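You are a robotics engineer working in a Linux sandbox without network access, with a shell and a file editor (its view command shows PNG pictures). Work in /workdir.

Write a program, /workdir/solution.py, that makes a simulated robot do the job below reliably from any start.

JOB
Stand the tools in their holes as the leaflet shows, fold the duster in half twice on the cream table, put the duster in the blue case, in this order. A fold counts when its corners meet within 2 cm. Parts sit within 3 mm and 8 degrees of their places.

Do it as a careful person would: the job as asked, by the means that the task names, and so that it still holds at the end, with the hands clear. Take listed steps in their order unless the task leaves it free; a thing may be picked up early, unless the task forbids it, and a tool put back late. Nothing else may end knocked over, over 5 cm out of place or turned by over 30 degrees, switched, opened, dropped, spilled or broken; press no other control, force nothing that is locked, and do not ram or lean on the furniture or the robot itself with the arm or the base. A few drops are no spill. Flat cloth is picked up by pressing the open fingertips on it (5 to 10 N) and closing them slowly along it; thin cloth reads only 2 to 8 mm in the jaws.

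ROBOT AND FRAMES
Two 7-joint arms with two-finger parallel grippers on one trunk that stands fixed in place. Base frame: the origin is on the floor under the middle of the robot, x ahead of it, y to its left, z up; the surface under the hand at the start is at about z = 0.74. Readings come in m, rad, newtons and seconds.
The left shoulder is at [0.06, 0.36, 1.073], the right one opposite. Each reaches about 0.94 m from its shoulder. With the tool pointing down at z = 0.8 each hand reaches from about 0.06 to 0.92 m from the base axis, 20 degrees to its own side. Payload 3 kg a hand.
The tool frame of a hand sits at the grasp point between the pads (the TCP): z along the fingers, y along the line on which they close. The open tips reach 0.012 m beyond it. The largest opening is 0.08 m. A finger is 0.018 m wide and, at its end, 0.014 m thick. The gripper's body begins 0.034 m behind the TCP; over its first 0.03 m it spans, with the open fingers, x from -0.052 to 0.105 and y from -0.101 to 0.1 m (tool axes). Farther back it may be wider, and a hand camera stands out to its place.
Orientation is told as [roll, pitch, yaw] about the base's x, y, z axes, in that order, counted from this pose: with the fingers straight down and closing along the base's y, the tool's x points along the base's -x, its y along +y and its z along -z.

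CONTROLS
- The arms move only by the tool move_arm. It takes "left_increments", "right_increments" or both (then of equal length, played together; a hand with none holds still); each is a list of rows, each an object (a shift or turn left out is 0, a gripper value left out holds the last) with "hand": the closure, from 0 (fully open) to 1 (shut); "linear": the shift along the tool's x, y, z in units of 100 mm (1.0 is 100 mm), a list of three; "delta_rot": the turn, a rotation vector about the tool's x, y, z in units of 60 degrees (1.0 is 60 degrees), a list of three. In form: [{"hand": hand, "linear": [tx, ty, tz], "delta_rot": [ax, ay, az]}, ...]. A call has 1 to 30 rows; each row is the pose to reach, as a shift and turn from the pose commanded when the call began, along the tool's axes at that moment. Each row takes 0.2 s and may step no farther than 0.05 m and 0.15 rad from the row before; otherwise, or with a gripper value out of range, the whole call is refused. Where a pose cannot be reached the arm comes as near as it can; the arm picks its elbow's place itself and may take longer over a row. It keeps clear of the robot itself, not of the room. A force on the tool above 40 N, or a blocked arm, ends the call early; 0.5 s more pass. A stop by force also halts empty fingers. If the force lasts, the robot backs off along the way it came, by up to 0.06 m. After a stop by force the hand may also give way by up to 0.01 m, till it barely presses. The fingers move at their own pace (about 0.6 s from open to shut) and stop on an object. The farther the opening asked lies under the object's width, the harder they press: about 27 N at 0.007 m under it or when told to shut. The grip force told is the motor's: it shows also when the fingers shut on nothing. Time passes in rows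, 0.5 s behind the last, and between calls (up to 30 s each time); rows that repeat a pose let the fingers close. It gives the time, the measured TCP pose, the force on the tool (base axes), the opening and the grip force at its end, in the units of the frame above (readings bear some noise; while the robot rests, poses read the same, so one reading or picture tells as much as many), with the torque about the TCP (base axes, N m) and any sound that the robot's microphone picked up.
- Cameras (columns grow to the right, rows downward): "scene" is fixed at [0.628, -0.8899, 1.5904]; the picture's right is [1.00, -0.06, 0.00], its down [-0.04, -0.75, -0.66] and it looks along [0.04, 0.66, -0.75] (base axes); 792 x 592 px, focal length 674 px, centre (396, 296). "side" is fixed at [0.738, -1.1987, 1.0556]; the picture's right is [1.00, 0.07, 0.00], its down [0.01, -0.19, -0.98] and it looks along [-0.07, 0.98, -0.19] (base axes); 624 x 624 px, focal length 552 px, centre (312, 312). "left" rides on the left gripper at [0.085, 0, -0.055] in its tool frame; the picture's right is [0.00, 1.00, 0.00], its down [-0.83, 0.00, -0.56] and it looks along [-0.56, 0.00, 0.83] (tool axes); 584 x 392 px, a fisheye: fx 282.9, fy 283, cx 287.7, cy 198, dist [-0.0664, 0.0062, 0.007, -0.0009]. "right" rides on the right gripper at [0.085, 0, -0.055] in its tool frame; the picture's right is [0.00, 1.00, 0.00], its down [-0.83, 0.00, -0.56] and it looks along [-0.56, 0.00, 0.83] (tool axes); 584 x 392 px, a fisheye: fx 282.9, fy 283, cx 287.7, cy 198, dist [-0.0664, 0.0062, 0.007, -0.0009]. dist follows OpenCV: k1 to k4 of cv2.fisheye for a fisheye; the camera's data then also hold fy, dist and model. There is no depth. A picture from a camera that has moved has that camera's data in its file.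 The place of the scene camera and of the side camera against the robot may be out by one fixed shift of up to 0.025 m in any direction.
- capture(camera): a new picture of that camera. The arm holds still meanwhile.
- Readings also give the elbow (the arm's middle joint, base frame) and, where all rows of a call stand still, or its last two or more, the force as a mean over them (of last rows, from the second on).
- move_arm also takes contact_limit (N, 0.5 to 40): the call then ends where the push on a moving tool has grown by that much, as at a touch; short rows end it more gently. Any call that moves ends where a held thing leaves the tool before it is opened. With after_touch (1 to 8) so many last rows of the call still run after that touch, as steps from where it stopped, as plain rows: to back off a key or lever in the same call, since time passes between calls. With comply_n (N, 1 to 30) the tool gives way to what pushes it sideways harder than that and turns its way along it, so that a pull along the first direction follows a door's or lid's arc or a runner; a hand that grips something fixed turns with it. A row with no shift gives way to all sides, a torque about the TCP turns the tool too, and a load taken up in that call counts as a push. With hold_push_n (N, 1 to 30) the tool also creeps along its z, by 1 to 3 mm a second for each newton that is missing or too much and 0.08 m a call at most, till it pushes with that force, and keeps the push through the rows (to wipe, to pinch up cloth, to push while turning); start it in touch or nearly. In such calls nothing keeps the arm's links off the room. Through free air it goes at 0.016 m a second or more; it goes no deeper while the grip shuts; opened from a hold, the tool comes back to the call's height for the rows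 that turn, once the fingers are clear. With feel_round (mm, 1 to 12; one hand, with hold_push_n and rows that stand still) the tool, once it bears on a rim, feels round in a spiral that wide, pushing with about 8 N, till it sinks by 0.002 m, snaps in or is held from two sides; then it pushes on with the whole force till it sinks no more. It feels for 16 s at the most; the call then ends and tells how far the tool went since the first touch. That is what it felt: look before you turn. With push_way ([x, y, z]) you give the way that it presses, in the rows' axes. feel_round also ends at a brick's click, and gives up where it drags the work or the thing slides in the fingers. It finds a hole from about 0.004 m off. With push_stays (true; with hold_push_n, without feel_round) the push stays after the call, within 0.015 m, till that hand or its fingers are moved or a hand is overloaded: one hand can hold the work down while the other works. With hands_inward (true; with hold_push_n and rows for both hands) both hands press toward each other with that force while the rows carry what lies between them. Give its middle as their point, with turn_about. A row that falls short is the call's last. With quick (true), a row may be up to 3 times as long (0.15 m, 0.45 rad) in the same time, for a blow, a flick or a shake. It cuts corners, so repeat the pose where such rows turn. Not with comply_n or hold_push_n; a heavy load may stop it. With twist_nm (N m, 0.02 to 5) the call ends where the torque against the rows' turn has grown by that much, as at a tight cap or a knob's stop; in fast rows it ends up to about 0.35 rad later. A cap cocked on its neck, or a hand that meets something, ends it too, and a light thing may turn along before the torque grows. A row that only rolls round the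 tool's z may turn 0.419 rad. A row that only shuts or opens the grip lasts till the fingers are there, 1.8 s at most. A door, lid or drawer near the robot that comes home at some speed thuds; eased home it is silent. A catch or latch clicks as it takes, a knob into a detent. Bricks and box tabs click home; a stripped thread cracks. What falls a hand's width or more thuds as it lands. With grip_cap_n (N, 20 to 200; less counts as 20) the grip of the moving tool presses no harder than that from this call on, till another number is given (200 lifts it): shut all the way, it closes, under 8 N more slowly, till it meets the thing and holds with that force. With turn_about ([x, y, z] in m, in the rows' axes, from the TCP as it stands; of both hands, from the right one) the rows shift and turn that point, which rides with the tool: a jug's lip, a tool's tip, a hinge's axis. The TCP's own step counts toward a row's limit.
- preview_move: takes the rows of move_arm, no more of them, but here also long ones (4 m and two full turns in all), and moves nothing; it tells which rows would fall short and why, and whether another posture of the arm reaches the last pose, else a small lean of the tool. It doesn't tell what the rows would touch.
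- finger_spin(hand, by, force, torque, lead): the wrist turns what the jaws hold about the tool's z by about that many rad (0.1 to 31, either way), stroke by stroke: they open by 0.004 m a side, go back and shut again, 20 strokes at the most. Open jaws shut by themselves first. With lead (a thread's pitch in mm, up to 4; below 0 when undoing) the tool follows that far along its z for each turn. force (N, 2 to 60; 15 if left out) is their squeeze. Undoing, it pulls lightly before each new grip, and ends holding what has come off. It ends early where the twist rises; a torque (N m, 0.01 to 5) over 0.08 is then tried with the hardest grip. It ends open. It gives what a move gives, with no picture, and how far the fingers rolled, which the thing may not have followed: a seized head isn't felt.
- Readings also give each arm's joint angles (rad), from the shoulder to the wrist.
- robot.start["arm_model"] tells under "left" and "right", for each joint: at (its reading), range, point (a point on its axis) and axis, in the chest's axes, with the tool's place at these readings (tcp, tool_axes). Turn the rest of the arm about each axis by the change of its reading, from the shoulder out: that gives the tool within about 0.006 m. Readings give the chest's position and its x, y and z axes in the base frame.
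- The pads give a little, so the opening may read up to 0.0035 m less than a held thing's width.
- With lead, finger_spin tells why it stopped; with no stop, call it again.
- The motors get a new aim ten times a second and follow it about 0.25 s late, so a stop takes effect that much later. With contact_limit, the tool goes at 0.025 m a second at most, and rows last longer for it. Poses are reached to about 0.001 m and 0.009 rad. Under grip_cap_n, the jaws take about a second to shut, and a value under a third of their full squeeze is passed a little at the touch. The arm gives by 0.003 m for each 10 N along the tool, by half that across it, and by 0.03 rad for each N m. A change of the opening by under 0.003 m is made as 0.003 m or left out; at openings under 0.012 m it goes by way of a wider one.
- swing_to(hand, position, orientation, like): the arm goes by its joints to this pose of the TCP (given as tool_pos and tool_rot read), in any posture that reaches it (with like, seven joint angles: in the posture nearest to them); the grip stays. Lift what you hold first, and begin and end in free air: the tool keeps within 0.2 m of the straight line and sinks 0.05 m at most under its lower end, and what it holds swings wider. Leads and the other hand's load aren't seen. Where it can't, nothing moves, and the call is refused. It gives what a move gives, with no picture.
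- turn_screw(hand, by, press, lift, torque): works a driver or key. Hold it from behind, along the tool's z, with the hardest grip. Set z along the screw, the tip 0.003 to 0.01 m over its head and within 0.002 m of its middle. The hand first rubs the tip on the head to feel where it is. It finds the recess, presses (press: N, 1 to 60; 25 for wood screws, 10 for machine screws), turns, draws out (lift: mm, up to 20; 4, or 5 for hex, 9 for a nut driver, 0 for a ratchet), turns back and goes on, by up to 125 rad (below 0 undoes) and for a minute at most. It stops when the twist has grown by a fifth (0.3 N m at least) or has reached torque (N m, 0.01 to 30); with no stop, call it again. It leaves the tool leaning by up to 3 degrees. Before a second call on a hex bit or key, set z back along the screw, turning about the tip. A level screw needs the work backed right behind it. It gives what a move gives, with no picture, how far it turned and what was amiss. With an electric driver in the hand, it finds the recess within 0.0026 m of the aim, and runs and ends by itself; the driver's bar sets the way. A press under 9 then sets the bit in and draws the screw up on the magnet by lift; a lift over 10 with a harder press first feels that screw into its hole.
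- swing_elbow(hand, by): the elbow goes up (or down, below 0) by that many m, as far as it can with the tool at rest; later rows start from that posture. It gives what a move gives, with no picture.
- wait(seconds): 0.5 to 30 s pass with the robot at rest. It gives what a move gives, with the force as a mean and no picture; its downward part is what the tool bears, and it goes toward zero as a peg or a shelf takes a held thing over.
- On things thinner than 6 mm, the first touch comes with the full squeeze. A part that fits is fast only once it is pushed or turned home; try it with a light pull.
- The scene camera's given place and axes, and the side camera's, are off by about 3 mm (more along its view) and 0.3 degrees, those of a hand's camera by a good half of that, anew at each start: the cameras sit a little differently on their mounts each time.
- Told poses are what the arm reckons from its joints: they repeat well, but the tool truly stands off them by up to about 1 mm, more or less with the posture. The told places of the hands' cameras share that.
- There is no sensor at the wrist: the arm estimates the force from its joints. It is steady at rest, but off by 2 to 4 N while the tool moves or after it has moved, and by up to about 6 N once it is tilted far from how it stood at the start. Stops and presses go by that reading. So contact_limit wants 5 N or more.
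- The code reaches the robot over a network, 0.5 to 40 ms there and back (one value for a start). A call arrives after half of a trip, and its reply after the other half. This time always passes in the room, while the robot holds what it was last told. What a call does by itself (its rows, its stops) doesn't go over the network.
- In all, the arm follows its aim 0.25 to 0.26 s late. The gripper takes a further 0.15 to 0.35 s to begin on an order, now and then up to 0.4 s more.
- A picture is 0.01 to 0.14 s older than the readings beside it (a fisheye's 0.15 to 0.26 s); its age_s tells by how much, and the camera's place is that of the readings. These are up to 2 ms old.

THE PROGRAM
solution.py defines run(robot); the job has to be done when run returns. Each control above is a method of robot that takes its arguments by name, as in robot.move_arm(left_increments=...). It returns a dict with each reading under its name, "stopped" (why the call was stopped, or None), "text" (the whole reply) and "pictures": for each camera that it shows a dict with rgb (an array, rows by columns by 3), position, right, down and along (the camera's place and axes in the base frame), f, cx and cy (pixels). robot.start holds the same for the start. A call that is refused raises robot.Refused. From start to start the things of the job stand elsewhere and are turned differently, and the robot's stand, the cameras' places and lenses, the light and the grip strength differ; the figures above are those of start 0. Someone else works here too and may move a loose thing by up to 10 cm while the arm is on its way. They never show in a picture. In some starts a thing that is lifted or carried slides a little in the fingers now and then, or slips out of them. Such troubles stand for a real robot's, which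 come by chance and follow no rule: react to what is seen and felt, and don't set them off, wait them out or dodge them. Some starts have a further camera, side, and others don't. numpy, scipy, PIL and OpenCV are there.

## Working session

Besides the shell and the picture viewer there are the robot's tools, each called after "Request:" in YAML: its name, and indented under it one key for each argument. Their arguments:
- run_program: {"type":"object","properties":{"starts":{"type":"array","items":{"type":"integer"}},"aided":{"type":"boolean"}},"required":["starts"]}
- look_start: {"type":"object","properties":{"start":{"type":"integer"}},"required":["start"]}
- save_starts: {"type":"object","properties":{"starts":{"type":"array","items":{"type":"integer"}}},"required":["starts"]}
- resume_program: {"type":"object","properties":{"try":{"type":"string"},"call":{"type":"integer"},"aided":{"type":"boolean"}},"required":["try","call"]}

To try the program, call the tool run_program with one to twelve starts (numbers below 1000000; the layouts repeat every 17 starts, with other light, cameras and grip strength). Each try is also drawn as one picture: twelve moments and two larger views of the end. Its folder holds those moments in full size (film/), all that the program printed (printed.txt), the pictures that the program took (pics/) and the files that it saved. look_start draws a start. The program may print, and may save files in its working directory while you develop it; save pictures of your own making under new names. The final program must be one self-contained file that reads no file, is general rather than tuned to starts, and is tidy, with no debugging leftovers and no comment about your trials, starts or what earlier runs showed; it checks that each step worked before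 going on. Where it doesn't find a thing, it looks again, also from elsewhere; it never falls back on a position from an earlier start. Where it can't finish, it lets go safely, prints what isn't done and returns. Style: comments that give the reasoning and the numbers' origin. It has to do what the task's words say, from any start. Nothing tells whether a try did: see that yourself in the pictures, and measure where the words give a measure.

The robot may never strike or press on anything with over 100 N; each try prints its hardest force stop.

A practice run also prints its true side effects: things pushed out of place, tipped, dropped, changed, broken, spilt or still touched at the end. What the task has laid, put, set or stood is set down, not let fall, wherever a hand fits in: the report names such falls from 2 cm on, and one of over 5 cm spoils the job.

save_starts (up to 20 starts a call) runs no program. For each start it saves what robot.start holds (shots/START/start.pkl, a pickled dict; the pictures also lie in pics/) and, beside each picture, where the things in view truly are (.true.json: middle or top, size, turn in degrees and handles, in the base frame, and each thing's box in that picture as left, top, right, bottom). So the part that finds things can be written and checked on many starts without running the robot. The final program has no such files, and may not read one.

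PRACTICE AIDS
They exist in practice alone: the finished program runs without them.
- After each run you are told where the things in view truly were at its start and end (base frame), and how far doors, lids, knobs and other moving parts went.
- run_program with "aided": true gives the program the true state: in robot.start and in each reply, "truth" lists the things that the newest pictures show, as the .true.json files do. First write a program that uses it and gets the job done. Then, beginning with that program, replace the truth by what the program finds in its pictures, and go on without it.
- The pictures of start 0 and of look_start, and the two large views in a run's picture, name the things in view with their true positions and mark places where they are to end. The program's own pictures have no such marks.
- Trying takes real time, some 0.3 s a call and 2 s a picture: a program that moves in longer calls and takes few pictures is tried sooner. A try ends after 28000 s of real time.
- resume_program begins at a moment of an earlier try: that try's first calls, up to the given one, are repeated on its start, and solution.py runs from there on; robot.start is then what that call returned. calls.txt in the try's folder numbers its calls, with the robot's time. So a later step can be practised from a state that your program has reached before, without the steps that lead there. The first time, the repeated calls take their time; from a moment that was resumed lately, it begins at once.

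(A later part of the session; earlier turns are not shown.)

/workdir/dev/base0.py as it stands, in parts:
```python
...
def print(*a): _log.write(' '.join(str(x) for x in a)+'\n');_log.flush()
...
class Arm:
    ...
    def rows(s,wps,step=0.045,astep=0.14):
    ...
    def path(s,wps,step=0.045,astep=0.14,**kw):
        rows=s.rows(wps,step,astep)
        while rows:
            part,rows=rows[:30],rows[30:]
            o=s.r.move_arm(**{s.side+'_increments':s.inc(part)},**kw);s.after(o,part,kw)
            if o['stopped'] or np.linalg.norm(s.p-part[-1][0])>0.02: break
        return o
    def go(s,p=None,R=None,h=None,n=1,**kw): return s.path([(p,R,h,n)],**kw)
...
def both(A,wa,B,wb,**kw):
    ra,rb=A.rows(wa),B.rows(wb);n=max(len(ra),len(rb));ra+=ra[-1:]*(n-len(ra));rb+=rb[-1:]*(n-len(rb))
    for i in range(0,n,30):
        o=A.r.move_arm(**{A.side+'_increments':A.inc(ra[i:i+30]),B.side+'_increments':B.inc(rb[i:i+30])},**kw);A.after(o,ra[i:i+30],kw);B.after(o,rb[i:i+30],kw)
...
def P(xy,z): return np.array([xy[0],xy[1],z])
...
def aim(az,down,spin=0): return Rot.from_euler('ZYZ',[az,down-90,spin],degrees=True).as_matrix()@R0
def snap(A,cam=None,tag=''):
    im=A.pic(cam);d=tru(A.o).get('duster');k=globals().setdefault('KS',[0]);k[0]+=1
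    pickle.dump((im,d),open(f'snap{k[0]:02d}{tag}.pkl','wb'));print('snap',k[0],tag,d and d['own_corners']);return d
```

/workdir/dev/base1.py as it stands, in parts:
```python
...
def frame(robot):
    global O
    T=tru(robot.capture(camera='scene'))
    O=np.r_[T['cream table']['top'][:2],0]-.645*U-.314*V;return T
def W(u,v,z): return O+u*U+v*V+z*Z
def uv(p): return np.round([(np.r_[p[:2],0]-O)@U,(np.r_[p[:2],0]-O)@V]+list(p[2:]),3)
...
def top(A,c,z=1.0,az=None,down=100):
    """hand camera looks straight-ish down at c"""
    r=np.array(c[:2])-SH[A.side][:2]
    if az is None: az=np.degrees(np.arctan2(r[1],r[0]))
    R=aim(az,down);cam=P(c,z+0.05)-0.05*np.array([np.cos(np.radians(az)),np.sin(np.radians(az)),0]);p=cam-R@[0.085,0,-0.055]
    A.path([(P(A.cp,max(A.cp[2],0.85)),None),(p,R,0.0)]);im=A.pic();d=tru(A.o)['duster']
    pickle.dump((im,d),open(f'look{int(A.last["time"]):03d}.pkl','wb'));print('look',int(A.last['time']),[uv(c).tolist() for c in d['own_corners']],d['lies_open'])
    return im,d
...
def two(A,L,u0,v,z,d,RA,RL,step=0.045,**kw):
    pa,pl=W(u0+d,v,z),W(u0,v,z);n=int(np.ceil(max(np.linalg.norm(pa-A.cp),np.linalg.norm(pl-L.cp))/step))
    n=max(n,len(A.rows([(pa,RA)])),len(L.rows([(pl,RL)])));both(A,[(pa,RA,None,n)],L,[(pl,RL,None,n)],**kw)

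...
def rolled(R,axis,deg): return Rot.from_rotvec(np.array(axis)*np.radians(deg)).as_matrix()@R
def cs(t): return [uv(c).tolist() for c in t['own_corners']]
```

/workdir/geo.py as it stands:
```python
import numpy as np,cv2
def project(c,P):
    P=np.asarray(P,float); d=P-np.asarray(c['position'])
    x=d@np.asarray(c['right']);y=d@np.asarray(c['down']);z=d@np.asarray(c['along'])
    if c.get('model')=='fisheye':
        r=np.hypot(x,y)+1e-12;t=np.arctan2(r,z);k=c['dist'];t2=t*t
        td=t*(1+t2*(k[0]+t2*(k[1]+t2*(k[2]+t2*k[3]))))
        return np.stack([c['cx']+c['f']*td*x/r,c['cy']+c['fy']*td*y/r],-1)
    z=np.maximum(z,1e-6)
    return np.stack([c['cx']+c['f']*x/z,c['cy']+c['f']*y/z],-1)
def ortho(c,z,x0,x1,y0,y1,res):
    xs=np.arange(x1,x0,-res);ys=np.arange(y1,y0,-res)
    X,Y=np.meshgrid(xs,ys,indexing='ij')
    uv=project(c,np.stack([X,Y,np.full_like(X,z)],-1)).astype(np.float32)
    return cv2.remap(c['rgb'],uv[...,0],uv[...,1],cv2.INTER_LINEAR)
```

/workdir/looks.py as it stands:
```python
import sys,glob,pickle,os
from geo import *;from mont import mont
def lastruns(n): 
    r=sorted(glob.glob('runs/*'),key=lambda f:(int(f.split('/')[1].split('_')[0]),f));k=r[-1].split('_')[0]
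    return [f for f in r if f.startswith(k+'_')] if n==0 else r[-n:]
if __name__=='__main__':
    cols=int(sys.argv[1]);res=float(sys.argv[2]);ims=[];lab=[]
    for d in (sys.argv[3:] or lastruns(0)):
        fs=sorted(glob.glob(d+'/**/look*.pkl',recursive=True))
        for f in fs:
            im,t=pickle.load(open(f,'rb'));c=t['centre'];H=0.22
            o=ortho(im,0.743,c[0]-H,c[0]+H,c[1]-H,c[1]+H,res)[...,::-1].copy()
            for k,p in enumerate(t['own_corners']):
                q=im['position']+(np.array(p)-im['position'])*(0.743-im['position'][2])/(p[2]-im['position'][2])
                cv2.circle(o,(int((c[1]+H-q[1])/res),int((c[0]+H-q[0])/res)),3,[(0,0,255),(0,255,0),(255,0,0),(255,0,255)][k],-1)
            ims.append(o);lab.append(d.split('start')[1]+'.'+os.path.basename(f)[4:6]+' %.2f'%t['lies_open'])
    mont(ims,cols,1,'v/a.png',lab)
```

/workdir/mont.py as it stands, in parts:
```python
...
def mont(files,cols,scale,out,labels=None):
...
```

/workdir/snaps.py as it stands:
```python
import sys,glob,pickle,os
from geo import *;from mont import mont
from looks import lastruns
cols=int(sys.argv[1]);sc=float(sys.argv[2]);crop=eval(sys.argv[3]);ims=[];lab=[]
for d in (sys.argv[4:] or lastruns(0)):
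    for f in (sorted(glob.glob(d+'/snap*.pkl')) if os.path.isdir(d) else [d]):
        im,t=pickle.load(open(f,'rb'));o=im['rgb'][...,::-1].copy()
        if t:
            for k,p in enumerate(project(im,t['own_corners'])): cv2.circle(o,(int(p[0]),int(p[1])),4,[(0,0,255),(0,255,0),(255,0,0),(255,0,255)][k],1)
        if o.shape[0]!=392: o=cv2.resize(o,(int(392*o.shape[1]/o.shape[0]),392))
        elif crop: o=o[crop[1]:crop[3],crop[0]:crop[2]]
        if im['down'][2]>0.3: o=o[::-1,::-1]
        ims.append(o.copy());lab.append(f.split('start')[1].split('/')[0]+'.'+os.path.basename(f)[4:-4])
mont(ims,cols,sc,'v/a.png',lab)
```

Request:
resume_program:
  try: "013_start0"
  call: 51
  aided: true

```text
start 0: the program ran to its end; ended at 204 s after 38 calls; force stops 2, the hardest at 40 N; side effects: none; picture: runs/014_start0/film.png
truly, at the start (base frame, m): blue case middle [0.539, -0.242, 0.753], turned 122.0 degrees; oiler middle [0.638, 0.034, 0.778], turned -115.0 degrees; drill chuck middle [0.712, -0.083, 0.766], turned 164.0 degrees; brass arbor middle [0.765, -0.104, 0.767], turned 131.0 degrees; chip brush middle [0.583, -0.033, 0.787], turned -45.0 degrees; marking crayon middle [0.677, -0.127, 0.781], turned -45.0 degrees; tommy bar middle [0.631, -0.081, 0.778], turned -45.0 degrees; duster middle [0.742, -0.396, 0.761], its own corners [[0.752, -0.294, 0.741], [0.797, -0.377, 0.741], [0.753, -0.467, 0.789], [0.679, -0.347, 0.75]], 22% lying open; cream table top [0.993, -0.47, 0.74], turned -45.0 degrees; blue case inside top [0.558, -0.23, 0.744], turned 122.0 degrees; tool block middle [0.641, -0.091, 0.749], turned -45.0 degrees
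truly, at the end (base frame, m): blue case middle [0.755, -0.459, 0.753], turned 122.0 degrees; oiler middle [0.638, 0.034, 0.778], turned -115.0 degrees; drill chuck middle [0.712, -0.083, 0.766], turned 164.0 degrees; brass arbor middle [0.765, -0.104, 0.767], turned 131.0 degrees; chip brush middle [0.583, -0.033, 0.787], turned -45.0 degrees; marking crayon middle [0.677, -0.127, 0.781], turned -45.0 degrees; tommy bar middle [0.635, -0.078, 0.778], turned -45.0 degrees; duster middle [0.508, -0.197, 0.752], its own corners [[0.455, -0.113, 0.741], [0.548, -0.185, 0.741], [0.506, -0.145, 0.741], [0.583, -0.176, 0.741]], 30% lying open; cream table top [0.993, -0.47, 0.74], turned -45.0 degrees; blue case inside top [0.775, -0.447, 0.744], turned 122.0 degrees; tool block middle [0.641, -0.091, 0.749], turned -45.0 degrees
```

```bash
cd /workdir; cat runs/014*/log.txt | grep -v -e snap | cut -c1-200; python3 snaps.py 4 0.75 None
```

```text
[[0.013, 0.19, 0.745], [0.013, 0.02, 0.871], [0.298, 0.018, 0.858], [0.303, 0.177, 0.757]]
FOLD [-0.007 -0.005  0.009] [-0.001  0.006  0.016] [[0.013, 0.19, 0.741], [0.011, 0.181, 0.75], [0.301, 0.186, 0.76], [0.306, 0.182, 0.744]]
pinch (np.float64(0.7543), 0.0597, 0.003)
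[[0.014, 0.187, 0.743], [0.033, 0.184, 0.75], [0.178, 0.185, 0.872], [0.299, 0.185, 0.752]] 0.0027
[[0.014, 0.187, 0.741], [0.028, 0.185, 0.747], [0.038, 0.185, 0.787], [0.166, 0.211, 0.741]] 0.0027
FOLD2 [[0.013, 0.187, 0.741], [0.027, 0.185, 0.743], [0.002, 0.191, 0.743], [0.166, 0.211, 0.741]]
look 178 [[0.013, 0.187, 0.741], [0.027, 0.185, 0.743], [0.002, 0.191, 0.743], [0.166, 0.211, 0.741]] 0.31
pinch (np.float64(0.7566), 0.0597, 0.0062)
[[0.012, 0.187, 0.742], [0.132, 0.189, 0.766], [0.11, 0.183, 0.845], [0.099, 0.151, 0.881]] 0.0024
look 203 [[0.012, 0.186, 0.741], [0.129, 0.201, 0.741], [0.071, 0.199, 0.741], [0.147, 0.232, 0.741]] 0.3
```

View /workdir/v/a.png

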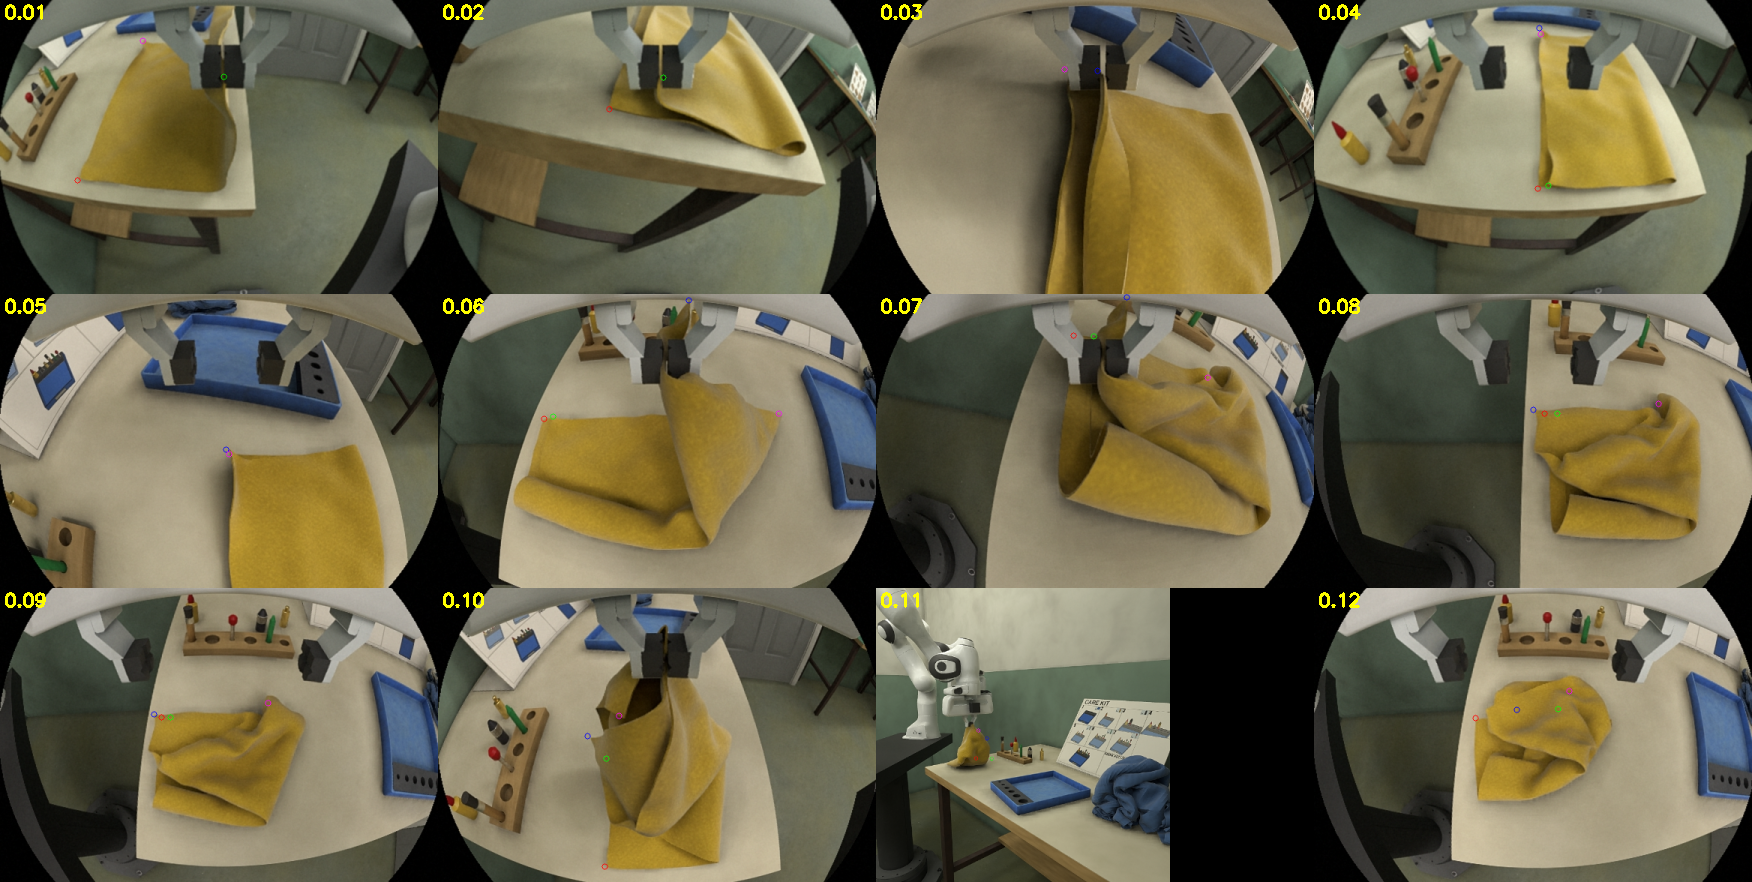

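```bash
cd /workdir
cat > dev/e4.py <<'E'
ROLL=10
def run(robot):
    T=frame(robot)
    A=Arm(robot,'right');L=Arm(robot,'left');RA=RL=aim(-45,90)
    C=np.array(T['duster']['own_corners']);jl=np.argmin(np.linalg.norm(C-L.p,axis=1));jr=np.argmin(np.linalg.norm(C-A.p,axis=1));kl=[(jl+1)%4,(jl+3)%4];kl.remove(jr);kl=kl[0];kr=6-jl-jr-kl
    d=np.linalg.norm(A.p-L.p);u0=uv(L.p)[0];print('d',d)
    two(A,L,u0,0.12,0.95,d,RA,RL);two(A,L,-0.012,0.10,1.06,d,RA,RL);robot.wait(seconds=1)
    two(A,L,-0.012,0.09,1.02,d,RA,RL,step=0.02);two(A,L,-0.012,0.26,0.875,d,RA,RL,step=0.02);t=snap(L);C=np.array(t['own_corners']);print(cs(t))
    v=(uv(C[kl])[1]+uv(C[kr])[1])/2;u0=(uv(C[kl])[0]+uv(C[kr])[0]-d)/2
    Rr=rolled(RA,U,ROLL)
    two(A,L,u0,v+0.07,0.80,d,Rr,Rr,step=0.02);two(A,L,u0,v+0.04,0.775,d,Rr,Rr,step=0.01);two(A,L,u0,v+0.012,0.764,d,Rr,Rr,step=0.007);snap(L);snap(A)
    both(A,[(None,None,0.5,5),(P(A.cp,0.86),RA,None,4)],L,[(None,None,0.5,5),(P(L.cp,0.86),RA,None,4)]);t=snap(L);print(cs(t));robot.wait(seconds=4);t=snap(A)
    C=np.array(t['own_corners']);print('FOLD',np.round(C[jl]-C[kl],3),np.round(C[jr]-C[kr],3),cs(t))
    L.go(W(-0.25,0.4,1.05))
    # second fold
    e=(C[jr]+C[kr])/2+0.062*V;n=(C[jl]+C[kl])/2+0.062*V;R2=aim(45,90);Rg=rolled(R2,V,-42);zt=Rg[:,2];print('zt',zt@U,zt[2])
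    g=W(-0.003,uv(n)[1],0.743)-0.012*zt
    A.path([(g-0.06*zt+0.05*Z,Rg,0.1),(g-0.05*zt,None),(g,None,None,4)]);snap(A);A.path([(None,None,0.1+0.9*k/5) for k in range(1,6)]+[(None,None,1,2)]);print('grip',A.w,A.F);snap(A)
    m=(e+n)/2;Rr=rolled(R2,V,20)
    A.path([(P(n+0.02*U,0.80),None),(P(n+0.07*U,0.85),rolled(R2,V,-20)),(P(m,0.865),R2)],step=0.015);t=snap(A);print(cs(t),A.w)
    A.path([(P(e-0.07*U,0.82),Rr),(P(e-0.04*U,0.79),None),(P(e-0.008*U,0.775),None)],step=0.012);t=snap(A);print(cs(t),A.w)
    A.path([(None,None,0.6,3),(A.cp+0.02*U+0.02*Z,None,None,2),(P(A.cp+0.02*U,0.86),R2,None,3)]);robot.wait(seconds=2);t=snap(A);print('FOLD2',cs(t),t['corners'])
    im,t=top(A,W(0.2,0.15,0),0.95,az=45);snap(A);print('MARK',A.last['time'])
E
cat dev/base0.py dev/base1.py dev/e4.py > solution.py
```

```text
(no output)
```

Request:
resume_program:
  try: "013_start0"
  call: 51
  aided: true

```text
start 0: the program crashed; ended at 134 s after 1 calls; force stops 0; side effects: wiper is still touched; picture: runs/015_start0/film.png
truly, at the start (base frame, m): blue case middle [0.539, -0.242, 0.753], turned 122.0 degrees; oiler middle [0.638, 0.034, 0.778], turned -115.0 degrees; drill chuck middle [0.712, -0.083, 0.766], turned 164.0 degrees; brass arbor middle [0.765, -0.104, 0.767], turned 131.0 degrees; chip brush middle [0.583, -0.033, 0.787], turned -45.0 degrees; marking crayon middle [0.677, -0.127, 0.781], turned -45.0 degrees; tommy bar middle [0.631, -0.081, 0.778], turned -45.0 degrees; duster middle [0.742, -0.396, 0.761], its own corners [[0.752, -0.294, 0.741], [0.797, -0.377, 0.741], [0.753, -0.467, 0.789], [0.679, -0.347, 0.75]], 22% lying open; cream table top [0.993, -0.47, 0.74], turned -45.0 degrees; blue case inside top [0.558,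 -0.23, 0.744], turned 122.0 degrees; tool block middle [0.641, -0.091, 0.749], turned -45.0 degrees
truly, at the end (base frame, m): blue case middle [0.755, -0.459, 0.753], turned 122.0 degrees; oiler middle [0.638, 0.034, 0.778], turned -115.0 degrees; drill chuck middle [0.712, -0.083, 0.766], turned 164.0 degrees; brass arbor middle [0.765, -0.104, 0.767], turned 131.0 degrees; chip brush middle [0.583, -0.033, 0.787], turned -45.0 degrees; marking crayon middle [0.677, -0.127, 0.781], turned -45.0 degrees; tommy bar middle [0.631, -0.081, 0.778], turned -45.0 degrees; duster middle [0.541, -0.233, 0.743], its own corners [[0.544, -0.026, 0.757], [0.354, -0.223, 0.751], [0.552, -0.427, 0.741], [0.738, -0.243, 0.759]], 94% lying open; blue case inside top [0.775, -0.447, 0.744], turned 122.0 degrees; tool block middle [0.641, -0.091, 0.749], turned -45.0 degrees
Traceback (most recent call last):
  File "solution.py", line 180, in run
    T=frame(robot)
  File "solution.py", line 98, in frame
    O=np.r_[T['cream table']['top'][:2],0]-.645*U-.314*V;return T
            ~^^^^^^^^^^^^^^^
KeyError: 'cream table'
```

```bash
cd /workdir; cat runs/015*/log.txt | grep -v -e snap | cut -c1-240; python3 snaps.py 4 0.75 None
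```

```text
Traceback (most recent call last):
  File "/workdir/snaps.py", line 14, in <module>
    mont(ims,cols,sc,'v/a.png',lab)
    ~~~~^^^^^^^^^^^^^^^^^^^^^^^^^^^
  File "/workdir/mont.py", line 5, in mont
    h=max(i.shape[0] for i in ims);w=max(i.shape[1] for i in ims)
ValueError: max() iterable argument is empty
```

View /workdir/v/a.png

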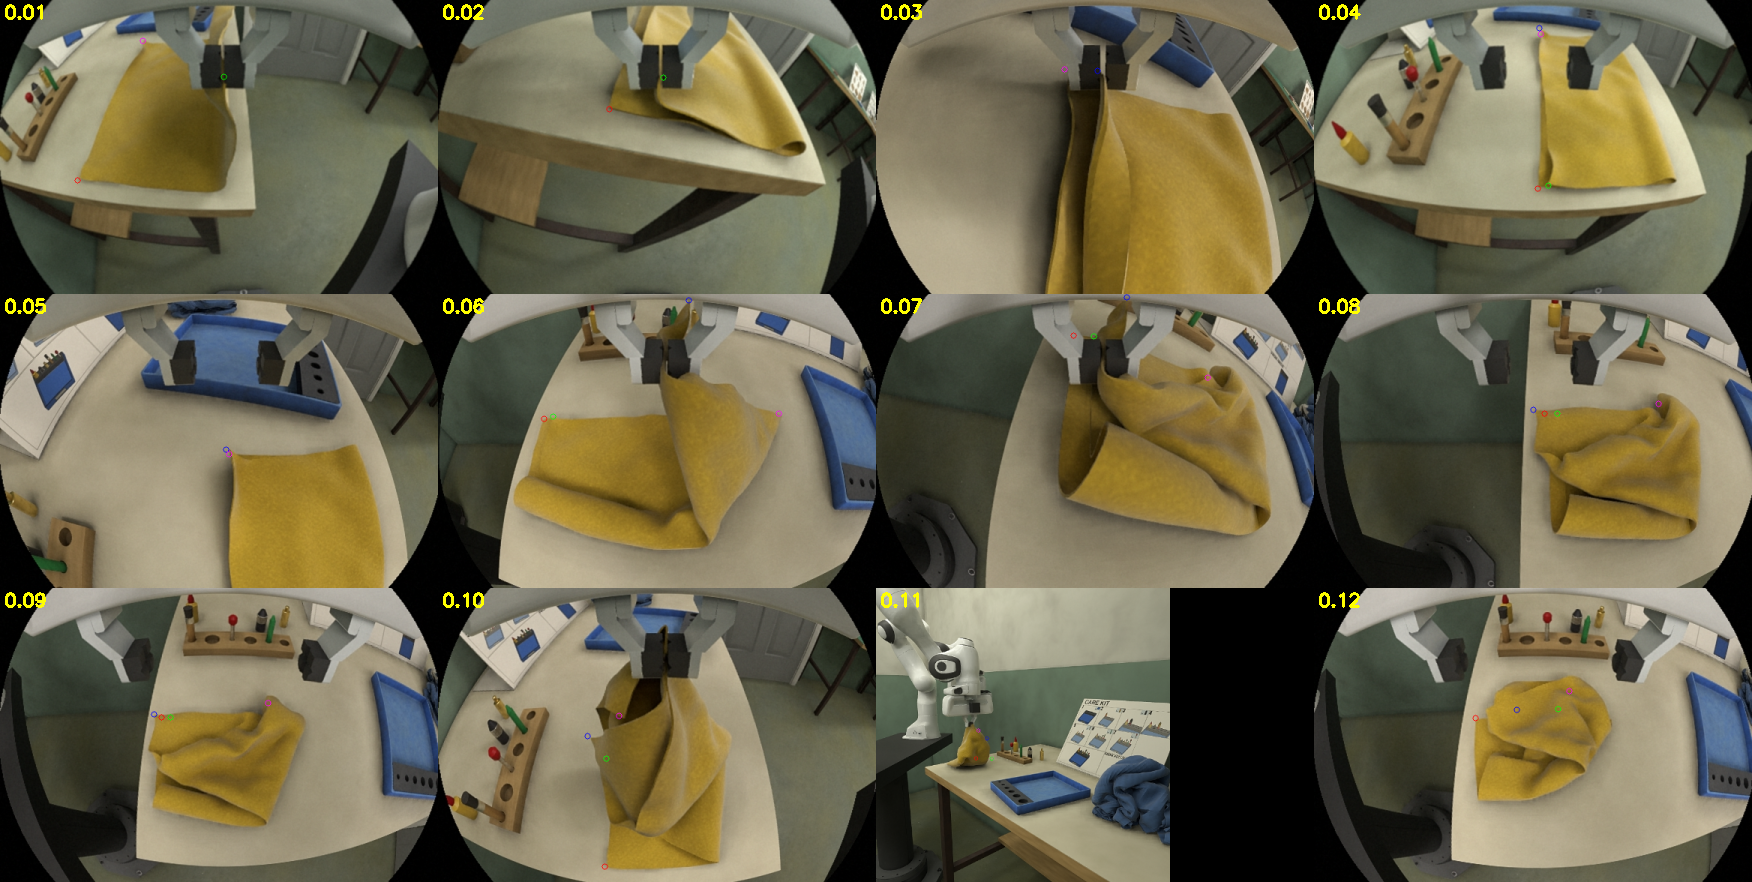

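```bash
cd /workdir; python3 - <<'E'
s=open('dev/base1.py').read()
s=s.replace("""    O=np.r_[T['cream table']['top'][:2],0]-.645*U-.314*V;return T""","""    O=np.r_[T['cream table']['top'][:2] if 'cream table' in T else [0.993,-0.47],0]-.645*U-.314*V;return T""")
open('dev/base1.py','w').write(s)
E
cat dev/base0.py dev/base1.py dev/e4.py > solution.py
```

```text
(no output)
```

Request:
resume_program:
  try: "013_start0"
  call: 51
  aided: true

```text
start 0: the program ran to its end; ended at 183 s after 31 calls; force stops 0; side effects: none; picture: runs/016_start0/film.png
truly, at the start (base frame, m): blue case middle [0.539, -0.242, 0.753], turned 122.0 degrees; oiler middle [0.638, 0.034, 0.778], turned -115.0 degrees; drill chuck middle [0.712, -0.083, 0.766], turned 164.0 degrees; brass arbor middle [0.765, -0.104, 0.767], turned 131.0 degrees; chip brush middle [0.583, -0.033, 0.787], turned -45.0 degrees; marking crayon middle [0.677, -0.127, 0.781], turned -45.0 degrees; tommy bar middle [0.631, -0.081, 0.778], turned -45.0 degrees; duster middle [0.742, -0.396, 0.761], its own corners [[0.752, -0.294, 0.741], [0.797, -0.377, 0.741], [0.753, -0.467, 0.789], [0.679, -0.347, 0.75]], 22% lying open; cream table top [0.993, -0.47, 0.74], turned -45.0 degrees; blue case inside top [0.558, -0.23, 0.744], turned 122.0 degrees; tool block middle [0.641, -0.091, 0.749], turned -45.0 degrees
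truly, at the end (base frame, m): blue case middle [0.755, -0.459, 0.753], turned 122.0 degrees; oiler middle [0.638, 0.034, 0.778], turned -115.0 degrees; drill chuck middle [0.712, -0.083, 0.766], turned 164.0 degrees; brass arbor middle [0.765, -0.104, 0.767], turned 131.0 degrees; chip brush middle [0.583, -0.033, 0.787], turned -45.0 degrees; marking crayon middle [0.677, -0.127, 0.781], turned -45.0 degrees; tommy bar middle [0.631, -0.081, 0.778], turned -45.0 degrees; duster middle [0.561, -0.281, 0.748], its own corners [[0.578, -0.261, 0.746], [0.584, -0.369, 0.753], [0.562, -0.362, 0.752], [0.578, -0.356, 0.741]], 24% lying open; cream table top [0.993, -0.47, 0.74], turned -45.0 degrees; blue case inside top [0.775, -0.447, 0.744], turned 122.0 degrees; tool block middle [0.641, -0.091, 0.749], turned -45.0 degrees
```

```bash
cd /workdir; cat runs/016*/log.txt | grep -v -e snap | cut -c1-240; python3 snaps.py 4 0.7 None
```

```text
d 0.26746371716552514
[[-0.022, 0.09, 0.74], [-0.02, 0.26, 0.871], [0.267, 0.26, 0.859], [0.271, 0.101, 0.741]]
[[-0.021, 0.089, 0.74], [-0.02, 0.098, 0.748], [0.265, 0.086, 0.752], [0.271, 0.101, 0.741]]
FOLD [0.007 0.006 0.008] [-0.015 -0.006  0.011] [[-0.021, 0.089, 0.74], [-0.02, 0.098, 0.748], [0.265, 0.086, 0.752], [0.271, 0.101, 0.741]]
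zt 0.6691306063588582 -0.7431448254773942
grip 0.0062 [-6.5  6.   0.2]
[[0.105, 0.168, 0.793], [0.132, 0.098, 0.867], [0.262, 0.086, 0.754], [0.271, 0.101, 0.741]] 0.0027
[[0.202, 0.169, 0.746], [0.279, 0.1, 0.769], [0.264, 0.086, 0.753], [0.271, 0.101, 0.741]] 0.0027
FOLD2 [[0.204, 0.168, 0.746], [0.284, 0.096, 0.753], [0.264, 0.086, 0.752], [0.271, 0.101, 0.741]] [[0.462, -0.279, 0.755], [0.559, -0.375, 0.748], [0.659, -0.302, 0.754], [0.568, -0.186, 0.76]]
look 182 [[0.204, 0.168, 0.746], [0.284, 0.096, 0.753], [0.264, 0.086, 0.752], [0.271, 0.101, 0.741]] 0.24
MARK 182.8
```

View /workdir/v/a.png

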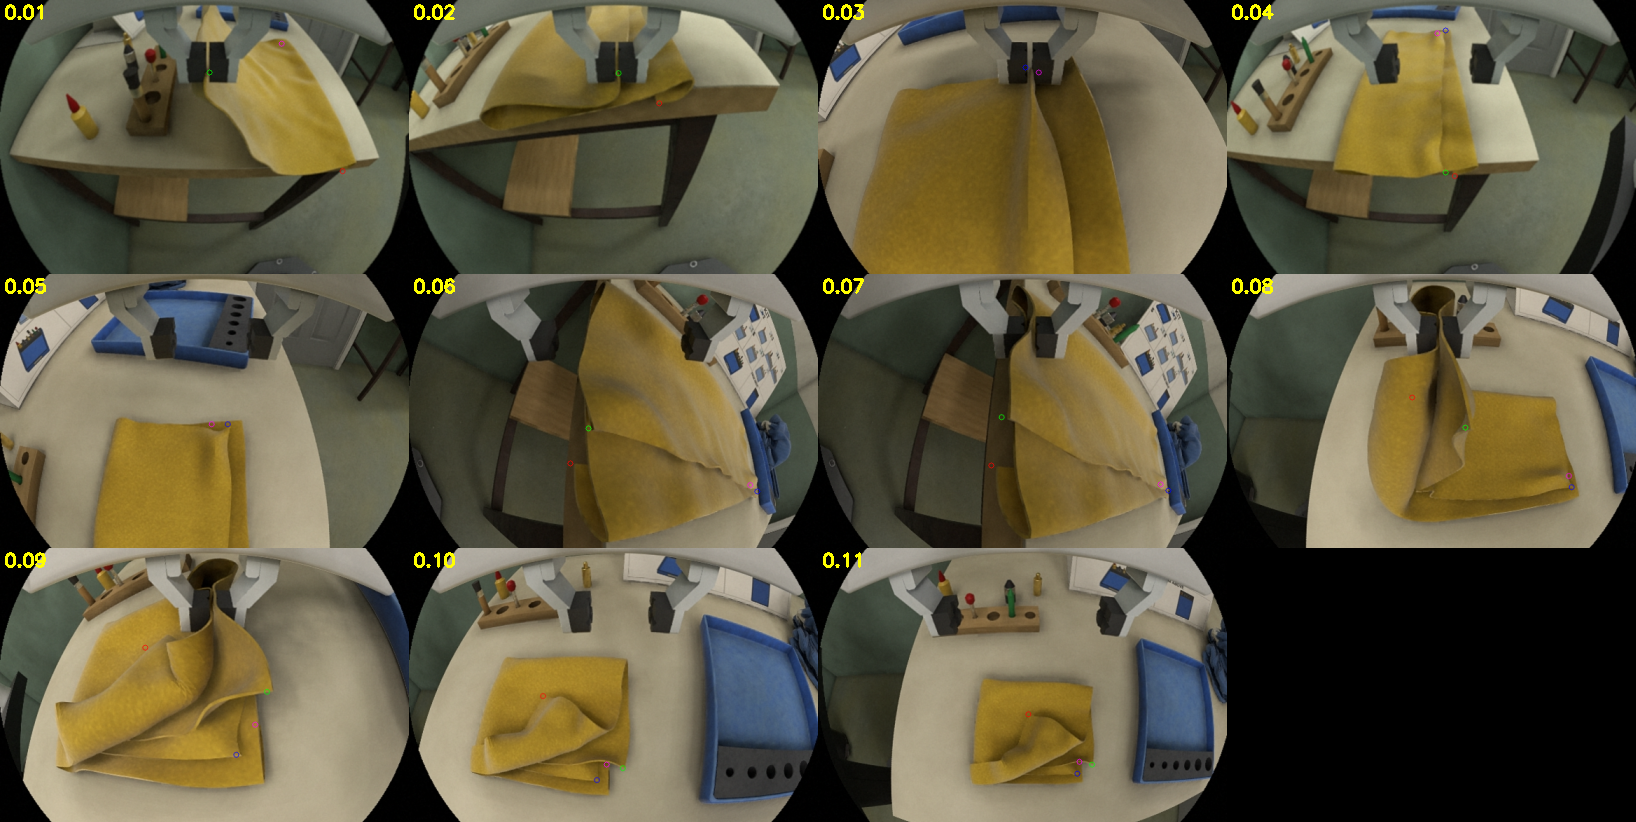

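```bash
cd /workdir; python3 - <<'E'
s=open('dev/e4.py').read()
s=s.replace("two(A,L,-0.012,0.10,1.06,d,RA,RL);robot.wait(seconds=1)","two(A,L,-0.012,-0.02,1.06,d,RA,RL);robot.wait(seconds=1)")
s=s.replace("two(A,L,-0.012,0.09,1.02,d,RA,RL,step=0.02);two(A,L,-0.012,0.26,0.875,d,RA,RL,step=0.02)","two(A,L,-0.012,0.27,0.88,d,RA,RL,step=0.02)")
s=s.replace("+0.062*V","+0.03*V").replace("snap(L);snap(A)\n","snap(L)\n").replace(";t=snap(L);print(cs(t));robot.wait(seconds=4)",";robot.wait(seconds=1)").replace("(g,None,None,4)]);snap(A)","(g,None,None,4)])").replace("print('grip',A.w,A.F);snap(A)","print('grip',A.w,A.F)").replace("az=45);snap(A);","az=45);")
open('dev/e4.py','w').write(s)
E
cat dev/base0.py dev/base1.py dev/e4.py > solution.py
```

```text
(no output)
```

Request:
resume_program:
  try: "013_start0"
  call: 51
  aided: true

```text
start 0: the program ran to its end; ended at 179 s after 25 calls; force stops 0; side effects: none; picture: runs/017_start0/film.png
truly, at the start (base frame, m): blue case middle [0.539, -0.242, 0.753], turned 122.0 degrees; oiler middle [0.638, 0.034, 0.778], turned -115.0 degrees; drill chuck middle [0.712, -0.083, 0.766], turned 164.0 degrees; brass arbor middle [0.765, -0.104, 0.767], turned 131.0 degrees; chip brush middle [0.583, -0.033, 0.787], turned -45.0 degrees; marking crayon middle [0.677, -0.127, 0.781], turned -45.0 degrees; tommy bar middle [0.631, -0.081, 0.778], turned -45.0 degrees; duster middle [0.742, -0.396, 0.761], its own corners [[0.752, -0.294, 0.741], [0.797, -0.377, 0.741], [0.753, -0.467, 0.789], [0.679, -0.347, 0.75]], 22% lying open; cream table top [0.993, -0.47, 0.74], turned -45.0 degrees; blue case inside top [0.558, -0.23, 0.744], turned 122.0 degrees; tool block middle [0.641, -0.091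, 0.749], turned -45.0 degrees
truly, at the end (base frame, m): blue case middle [0.755, -0.459, 0.753], turned 122.0 degrees; oiler middle [0.638, 0.034, 0.778], turned -115.0 degrees; drill chuck middle [0.712, -0.083, 0.766], turned 164.0 degrees; brass arbor middle [0.765, -0.104, 0.767], turned 131.0 degrees; chip brush middle [0.583, -0.033, 0.787], turned -45.0 degrees; marking crayon middle [0.677, -0.127, 0.781], turned -45.0 degrees; tommy bar middle [0.631, -0.081, 0.778], turned -45.0 degrees; duster middle [0.543, -0.293, 0.747], its own corners [[0.548, -0.388, 0.756], [0.573, -0.388, 0.746], [0.528, -0.391, 0.749], [0.551, -0.377, 0.741]], 26% lying open; cream table top [0.993, -0.47, 0.74], turned -45.0 degrees; blue case inside top [0.775, -0.447, 0.744], turned 122.0 degrees; tool block middle [0.641, -0.091, 0.749], turned -45.0 degrees
```

```bash
cd /workdir; cat runs/017*/log.txt | grep -v -e snap | cut -c1-240; python3 snaps.py 3 0.7 None
```

```text
d 0.26746371716552514
[[-0.015, 0.041, 0.741], [-0.019, 0.269, 0.876], [0.267, 0.269, 0.864], [0.267, 0.067, 0.741]]
FOLD [0.009 0.014 0.006] [-0.006 -0.007  0.006] [[-0.016, 0.04, 0.741], [-0.02, 0.057, 0.747], [0.268, 0.059, 0.747], [0.267, 0.068, 0.741]]
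zt 0.6691306063588582 -0.7431448254773942
grip 0.0095 [-2.1  5.7  0.6]
[[0.122, 0.05, 0.86], [0.133, 0.068, 0.874], [0.26, 0.042, 0.746], [0.267, 0.067, 0.741]] 0.003
[[0.264, 0.057, 0.767], [0.27, 0.075, 0.78], [0.26, 0.041, 0.749], [0.267, 0.068, 0.741]] 0.003
FOLD2 [[0.272, 0.057, 0.756], [0.29, 0.075, 0.746], [0.26, 0.041, 0.749], [0.267, 0.067, 0.741]] [[0.445, -0.297, 0.752], [0.528, -0.391, 0.749], [0.642, -0.293, 0.741], [0.543, -0.186, 0.746]]
look 179 [[0.272, 0.057, 0.756], [0.29, 0.075, 0.746], [0.26, 0.041, 0.749], [0.267, 0.067, 0.741]] 0.26
MARK 179.1
```

View /workdir/v/a.png

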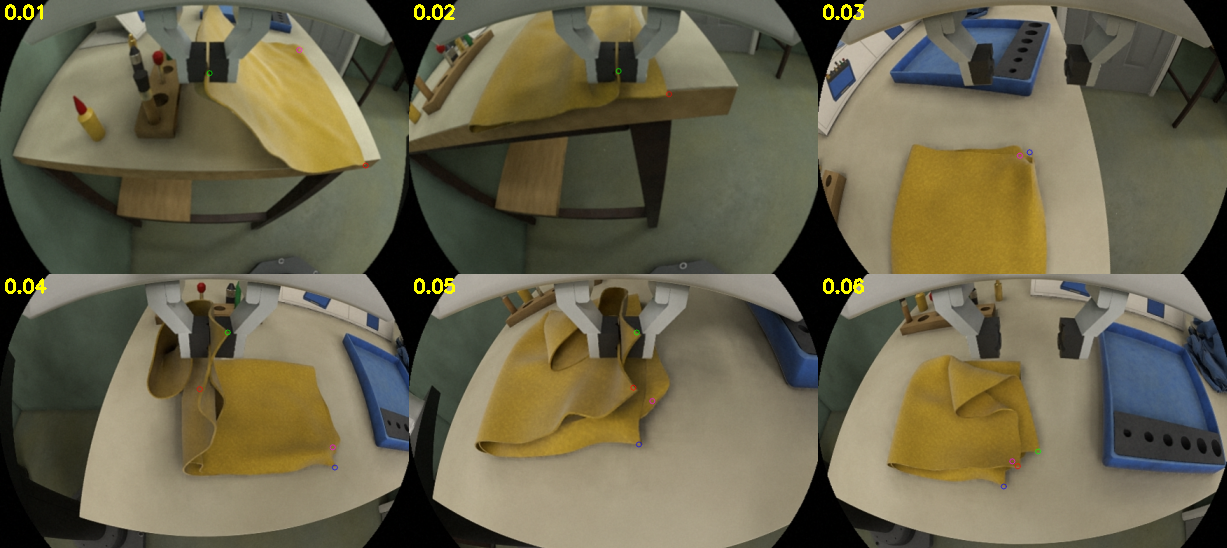

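```bash
cd /workdir; cat > zoom.py <<'E'
import sys,pickle
from geo import *;from mont import mont
ims=[]
for a in sys.argv[2:]:
    f,k=a.split(':');im,t=pickle.load(open(f,'rb'));p=project(im,t['own_corners'][int(k)]).astype(int);r=int(sys.argv[1])
    o=cv2.copyMakeBorder(im['rgb'][...,::-1].copy(),r,r,r,r,0)[p[1]:p[1]+2*r,p[0]:p[0]+2*r];o=cv2.resize(o,(300,300),interpolation=cv2.INTER_CUBIC)[::-1,::-1].copy();cv2.circle(o,(150,150),3,(255,0,255),1);ims.append(o)
mont(ims,min(6,len(ims)),1,'v/a.png')
E
python3 zoom.py 45 runs/013_start0/look106.pkl:3 runs/013_start0/snap03.pkl:3 runs/013_start0/snap05.pkl:3 runs/014_start0/snap06.pkl:3 runs/017_start0/snap03.pkl:3 runs/017_start0/snap05.pkl:3
```

```text
(no output)
```

View /workdir/v/a.png

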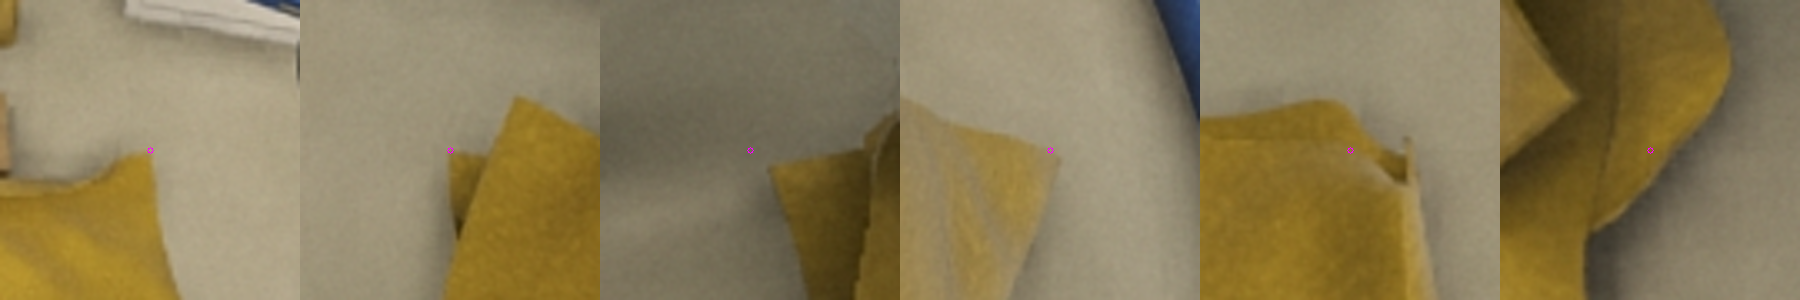

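```bash
cd /workdir
cat > dev/e4.py <<'E'
ROLL=10
def run(robot):
    T=frame(robot)
    A=Arm(robot,'right');L=Arm(robot,'left');RA=RL=aim(-45,90)
    C=np.array(T['duster']['own_corners']);jl=np.argmin(np.linalg.norm(C-L.p,axis=1));jr=np.argmin(np.linalg.norm(C-A.p,axis=1));kl=[(jl+1)%4,(jl+3)%4];kl.remove(jr);kl=kl[0];kr=6-jl-jr-kl
    d=np.linalg.norm(A.p-L.p);u0=uv(L.p)[0];print('d',d)
    two(A,L,u0,0.08,0.95,d,RA,RL);two(A,L,-0.012,0.06,1.05,d,RA,RL);two(A,L,-0.012,-0.06,1.05,d,RA,RL,step=0.03);two(A,L,-0.012,-0.05,0.86,d,RA,RL,step=0.03)
    two(A,L,-0.012,0.12,0.83,d,RA,RL,step=0.02);two(A,L,-0.012,0.28,0.87,d,RA,RL,step=0.02);t=snap(L);C=np.array(t['own_corners']);print(cs(t))
    v=(uv(C[kl])[1]+uv(C[kr])[1])/2;u0=(uv(C[kl])[0]+uv(C[kr])[0]-d)/2
    Rr=rolled(RA,U,ROLL)
    two(A,L,u0,v+0.14,0.865,d,RA,RA,step=0.02);two(A,L,u0,v+0.07,0.80,d,Rr,Rr,step=0.02);two(A,L,u0,v+0.04,0.775,d,Rr,Rr,step=0.01);two(A,L,u0,v+0.012,0.764,d,Rr,Rr,step=0.007)
    both(A,[(None,None,0.5,5),(P(A.cp,0.86),RA,None,4)],L,[(None,None,0.5,5),(P(L.cp,0.86),RA,None,4)]);robot.wait(seconds=1);t=snap(L)
    C=np.array(t['own_corners']);print('FOLD',np.round(C[jl]-C[kl],3),np.round(C[jr]-C[kr],3),cs(t));print('MARK',A.last['time'])
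    fold2(robot,A,L,t)
def fold2(robot,A,L,t):
    C=np.array([uv(c) for c in t['own_corners']]);C=C[np.argsort(C[:,0])];n=C[:2].mean(0);e=C[2:].mean(0);vr=n[1]+0.014;vl=n[1]+0.118
    def RR(roll,ln=22): return rolled(rolled(aim(45,90),U,ln),V,roll),rolled(rolled(aim(-135,90),U,-ln),V,roll)
    def mv(u,z,roll,h=None,step=0.015,dv=0):
        Ra,Rl=RR(roll);pa=W(u,vr-dv,z)-0.012*Ra[:,2];pl=W(u,vl+dv,z)-0.012*Rl[:,2]
        n=max(len(A.rows([(pa,Ra)],step)),len(L.rows([(pl,Rl)],step)));both(A,[(pa,Ra,h,n)],L,[(pl,Rl,h,n)])
    both(A,[(W(0.1,-0.0,0.9),aim(45,90))],L,[(W(-0.05,0.35,0.9),aim(-135,90))])
    mv(-0.04,0.84,-40,0.1,0.04,0.05);mv(-0.04,0.775,-40,None,0.02);mv(-0.003,0.743,-40);print(A.q,L.q);snap(A)
    cl=[(None,None,0.1+0.9*k/5) for k in range(1,6)]+[(None,None,1,2)];both(A,cl,L,cl);print('grip',A.w,L.w,A.F,L.F)
    dl=0.09;f=e[0]-dl
    mv(-0.003-dl,0.76,-40);t=snap(A);print(cs(t));C=np.array([uv(c) for c in t['own_corners']]);C=C[np.argsort(C[:,0])];f=C[2:,0].mean()
    mv(f-0.21,0.83,-20);mv(f-0.135,0.86,0);snap(A);mv(f-0.07,0.80,8);mv(f-0.04,0.775,8,step=0.01);mv(f-0.02,0.762,8,step=0.007);t=snap(A);print(cs(t));print(A.q,L.q)
    both(A,[(None,None,0.5,5),(A.cp+0.02*U+0.02*Z,None,None,2),(P(A.cp-0.04*V,0.86),None,None,3)],L,[(None,None,0.5,5),(L.cp+0.02*U+0.02*Z,None,None,2),(P(L.cp+0.04*V,0.86),None,None,3)])
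    L.go(W(-0.2,0.35,1.0));im,t=top(A,W(0.12,0.15,0),0.95,az=45);snap(A);print('FOLD2',cs(t),'MARK',A.last['time'])
E
cat dev/base0.py dev/base1.py dev/e4.py > solution.py
```

```text
(no output)
```

Request:
resume_program:
  try: "013_start0"
  call: 51
  aided: true

```text
start 0: the program ran to its end; ended at 188 s after 35 calls; force stops 0; side effects: none; picture: runs/018_start0/film.png
truly, at the start (base frame, m): blue case middle [0.539, -0.242, 0.753], turned 122.0 degrees; oiler middle [0.638, 0.034, 0.778], turned -115.0 degrees; drill chuck middle [0.712, -0.083, 0.766], turned 164.0 degrees; brass arbor middle [0.765, -0.104, 0.767], turned 131.0 degrees; chip brush middle [0.583, -0.033, 0.787], turned -45.0 degrees; marking crayon middle [0.677, -0.127, 0.781], turned -45.0 degrees; tommy bar middle [0.631, -0.081, 0.778], turned -45.0 degrees; duster middle [0.742, -0.396, 0.761], its own corners [[0.752, -0.294, 0.741], [0.797, -0.377, 0.741], [0.753, -0.467, 0.789], [0.679, -0.347, 0.75]], 22% lying open; cream table top [0.993, -0.47, 0.74], turned -45.0 degrees; blue case inside top [0.558, -0.23, 0.744], turned 122.0 degrees; tool block middle [0.641, -0.091, 0.749], turned -45.0 degrees
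truly, at the end (base frame, m): blue case middle [0.755, -0.459, 0.753], turned 122.0 degrees; oiler middle [0.638, 0.034, 0.778], turned -115.0 degrees; drill chuck middle [0.712, -0.083, 0.766], turned 164.0 degrees; brass arbor middle [0.765, -0.104, 0.767], turned 131.0 degrees; chip brush middle [0.583, -0.033, 0.787], turned -45.0 degrees; marking crayon middle [0.677, -0.127, 0.781], turned -45.0 degrees; tommy bar middle [0.631, -0.081, 0.778], turned -45.0 degrees; duster middle [0.479, -0.234, 0.746], its own corners [[0.469, -0.33, 0.753], [0.484, -0.332, 0.741], [0.467, -0.335, 0.744], [0.488, -0.332, 0.741]], 26% lying open; cream table top [0.993, -0.47, 0.74], turned -45.0 degrees; blue case inside top [0.775, -0.447, 0.744], turned 122.0 degrees; tool block middle [0.641, -0.091, 0.749], turned -45.0 degrees
```

```bash
cd /workdir; cat runs/018*/log.txt | grep -v -e snap | cut -c1-240; python3 snaps.py 4 0.7 None
```

```text
d 0.26746371716552514
[139.2] left n=5 p=[ 0.2761 -0.2575  1.0503] err=[12.1 12.4  0.3] aerr=0.21 w=0.0014 F=[-0.3  0.1  0.1] stop=None
[[-0.012, 0.04, 0.741], [-0.02, 0.277, 0.865], [0.267, 0.278, 0.853], [0.282, 0.06, 0.741]]
FOLD [0.008 0.008 0.005] [-0.021 -0.007  0.005] [[-0.013, 0.042, 0.741], [-0.013, 0.053, 0.746], [0.273, 0.041, 0.746], [0.283, 0.061, 0.741]]
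MARK 157.0
[163.5] right n=6 p=[ 0.3454 -0.2606  0.8753] err=[ 58.9 -62.9  26.8] aerr=26.56 w=0.0718 F=[ 2.3  0.4 -0.9] stop=None
[163.5] left n=6 p=[ 0.4818 -0.0014  0.8723] err=[44.7 45.6 23.8] aerr=22.87 w=0.0724 F=[ 0.3 -1.  -0.5] stop=None
[-0.546, -1.449, 2.382, 2.677, 2.25, 0.347, -1.1] [-0.298, 1.344, 0.956, 1.958, -2.436, 0.223, -0.126]
grip 0.0081 0.01 [-7.   9.7 -0.4] [-8.2 10.  -0.9]
[[-0.097, 0.04, 0.763], [-0.102, 0.052, 0.77], [0.175, 0.04, 0.745], [0.19, 0.054, 0.741]]
[[0.162, 0.042, 0.766], [0.164, 0.052, 0.773], [0.178, 0.038, 0.743], [0.19, 0.054, 0.741]]
[-1.662, -1.075, 1.904, 2.59, 1.927, 1.232, -1.951] [0.426, 1.491, 0.976, 0.731, -0.63, 1.307, -1.405]
[183.2] right n=10 p=[ 0.4855 -0.3246  0.7931] err=[ 42.6  15.3 -66.9] aerr=0.32 w=0.0394 F=[ 1.3 -0.2 -1.9] stop=None
[183.2] left n=10 p=[ 0.557  -0.2377  0.7838] err=[-22.4 -34.2 -76.2] aerr=0.13 w=0.0397 F=[-0.8 -0.6 -1. ] stop=None
look 188 [[0.175, 0.042, 0.753], [0.188, 0.052, 0.741], [0.178, 0.038, 0.744], [0.19, 0.054, 0.741]] 0.26
FOLD2 [[0.175, 0.042, 0.753], [0.188, 0.052, 0.741], [0.178, 0.038, 0.744], [0.19, 0.054, 0.741]] MARK 188.3
```

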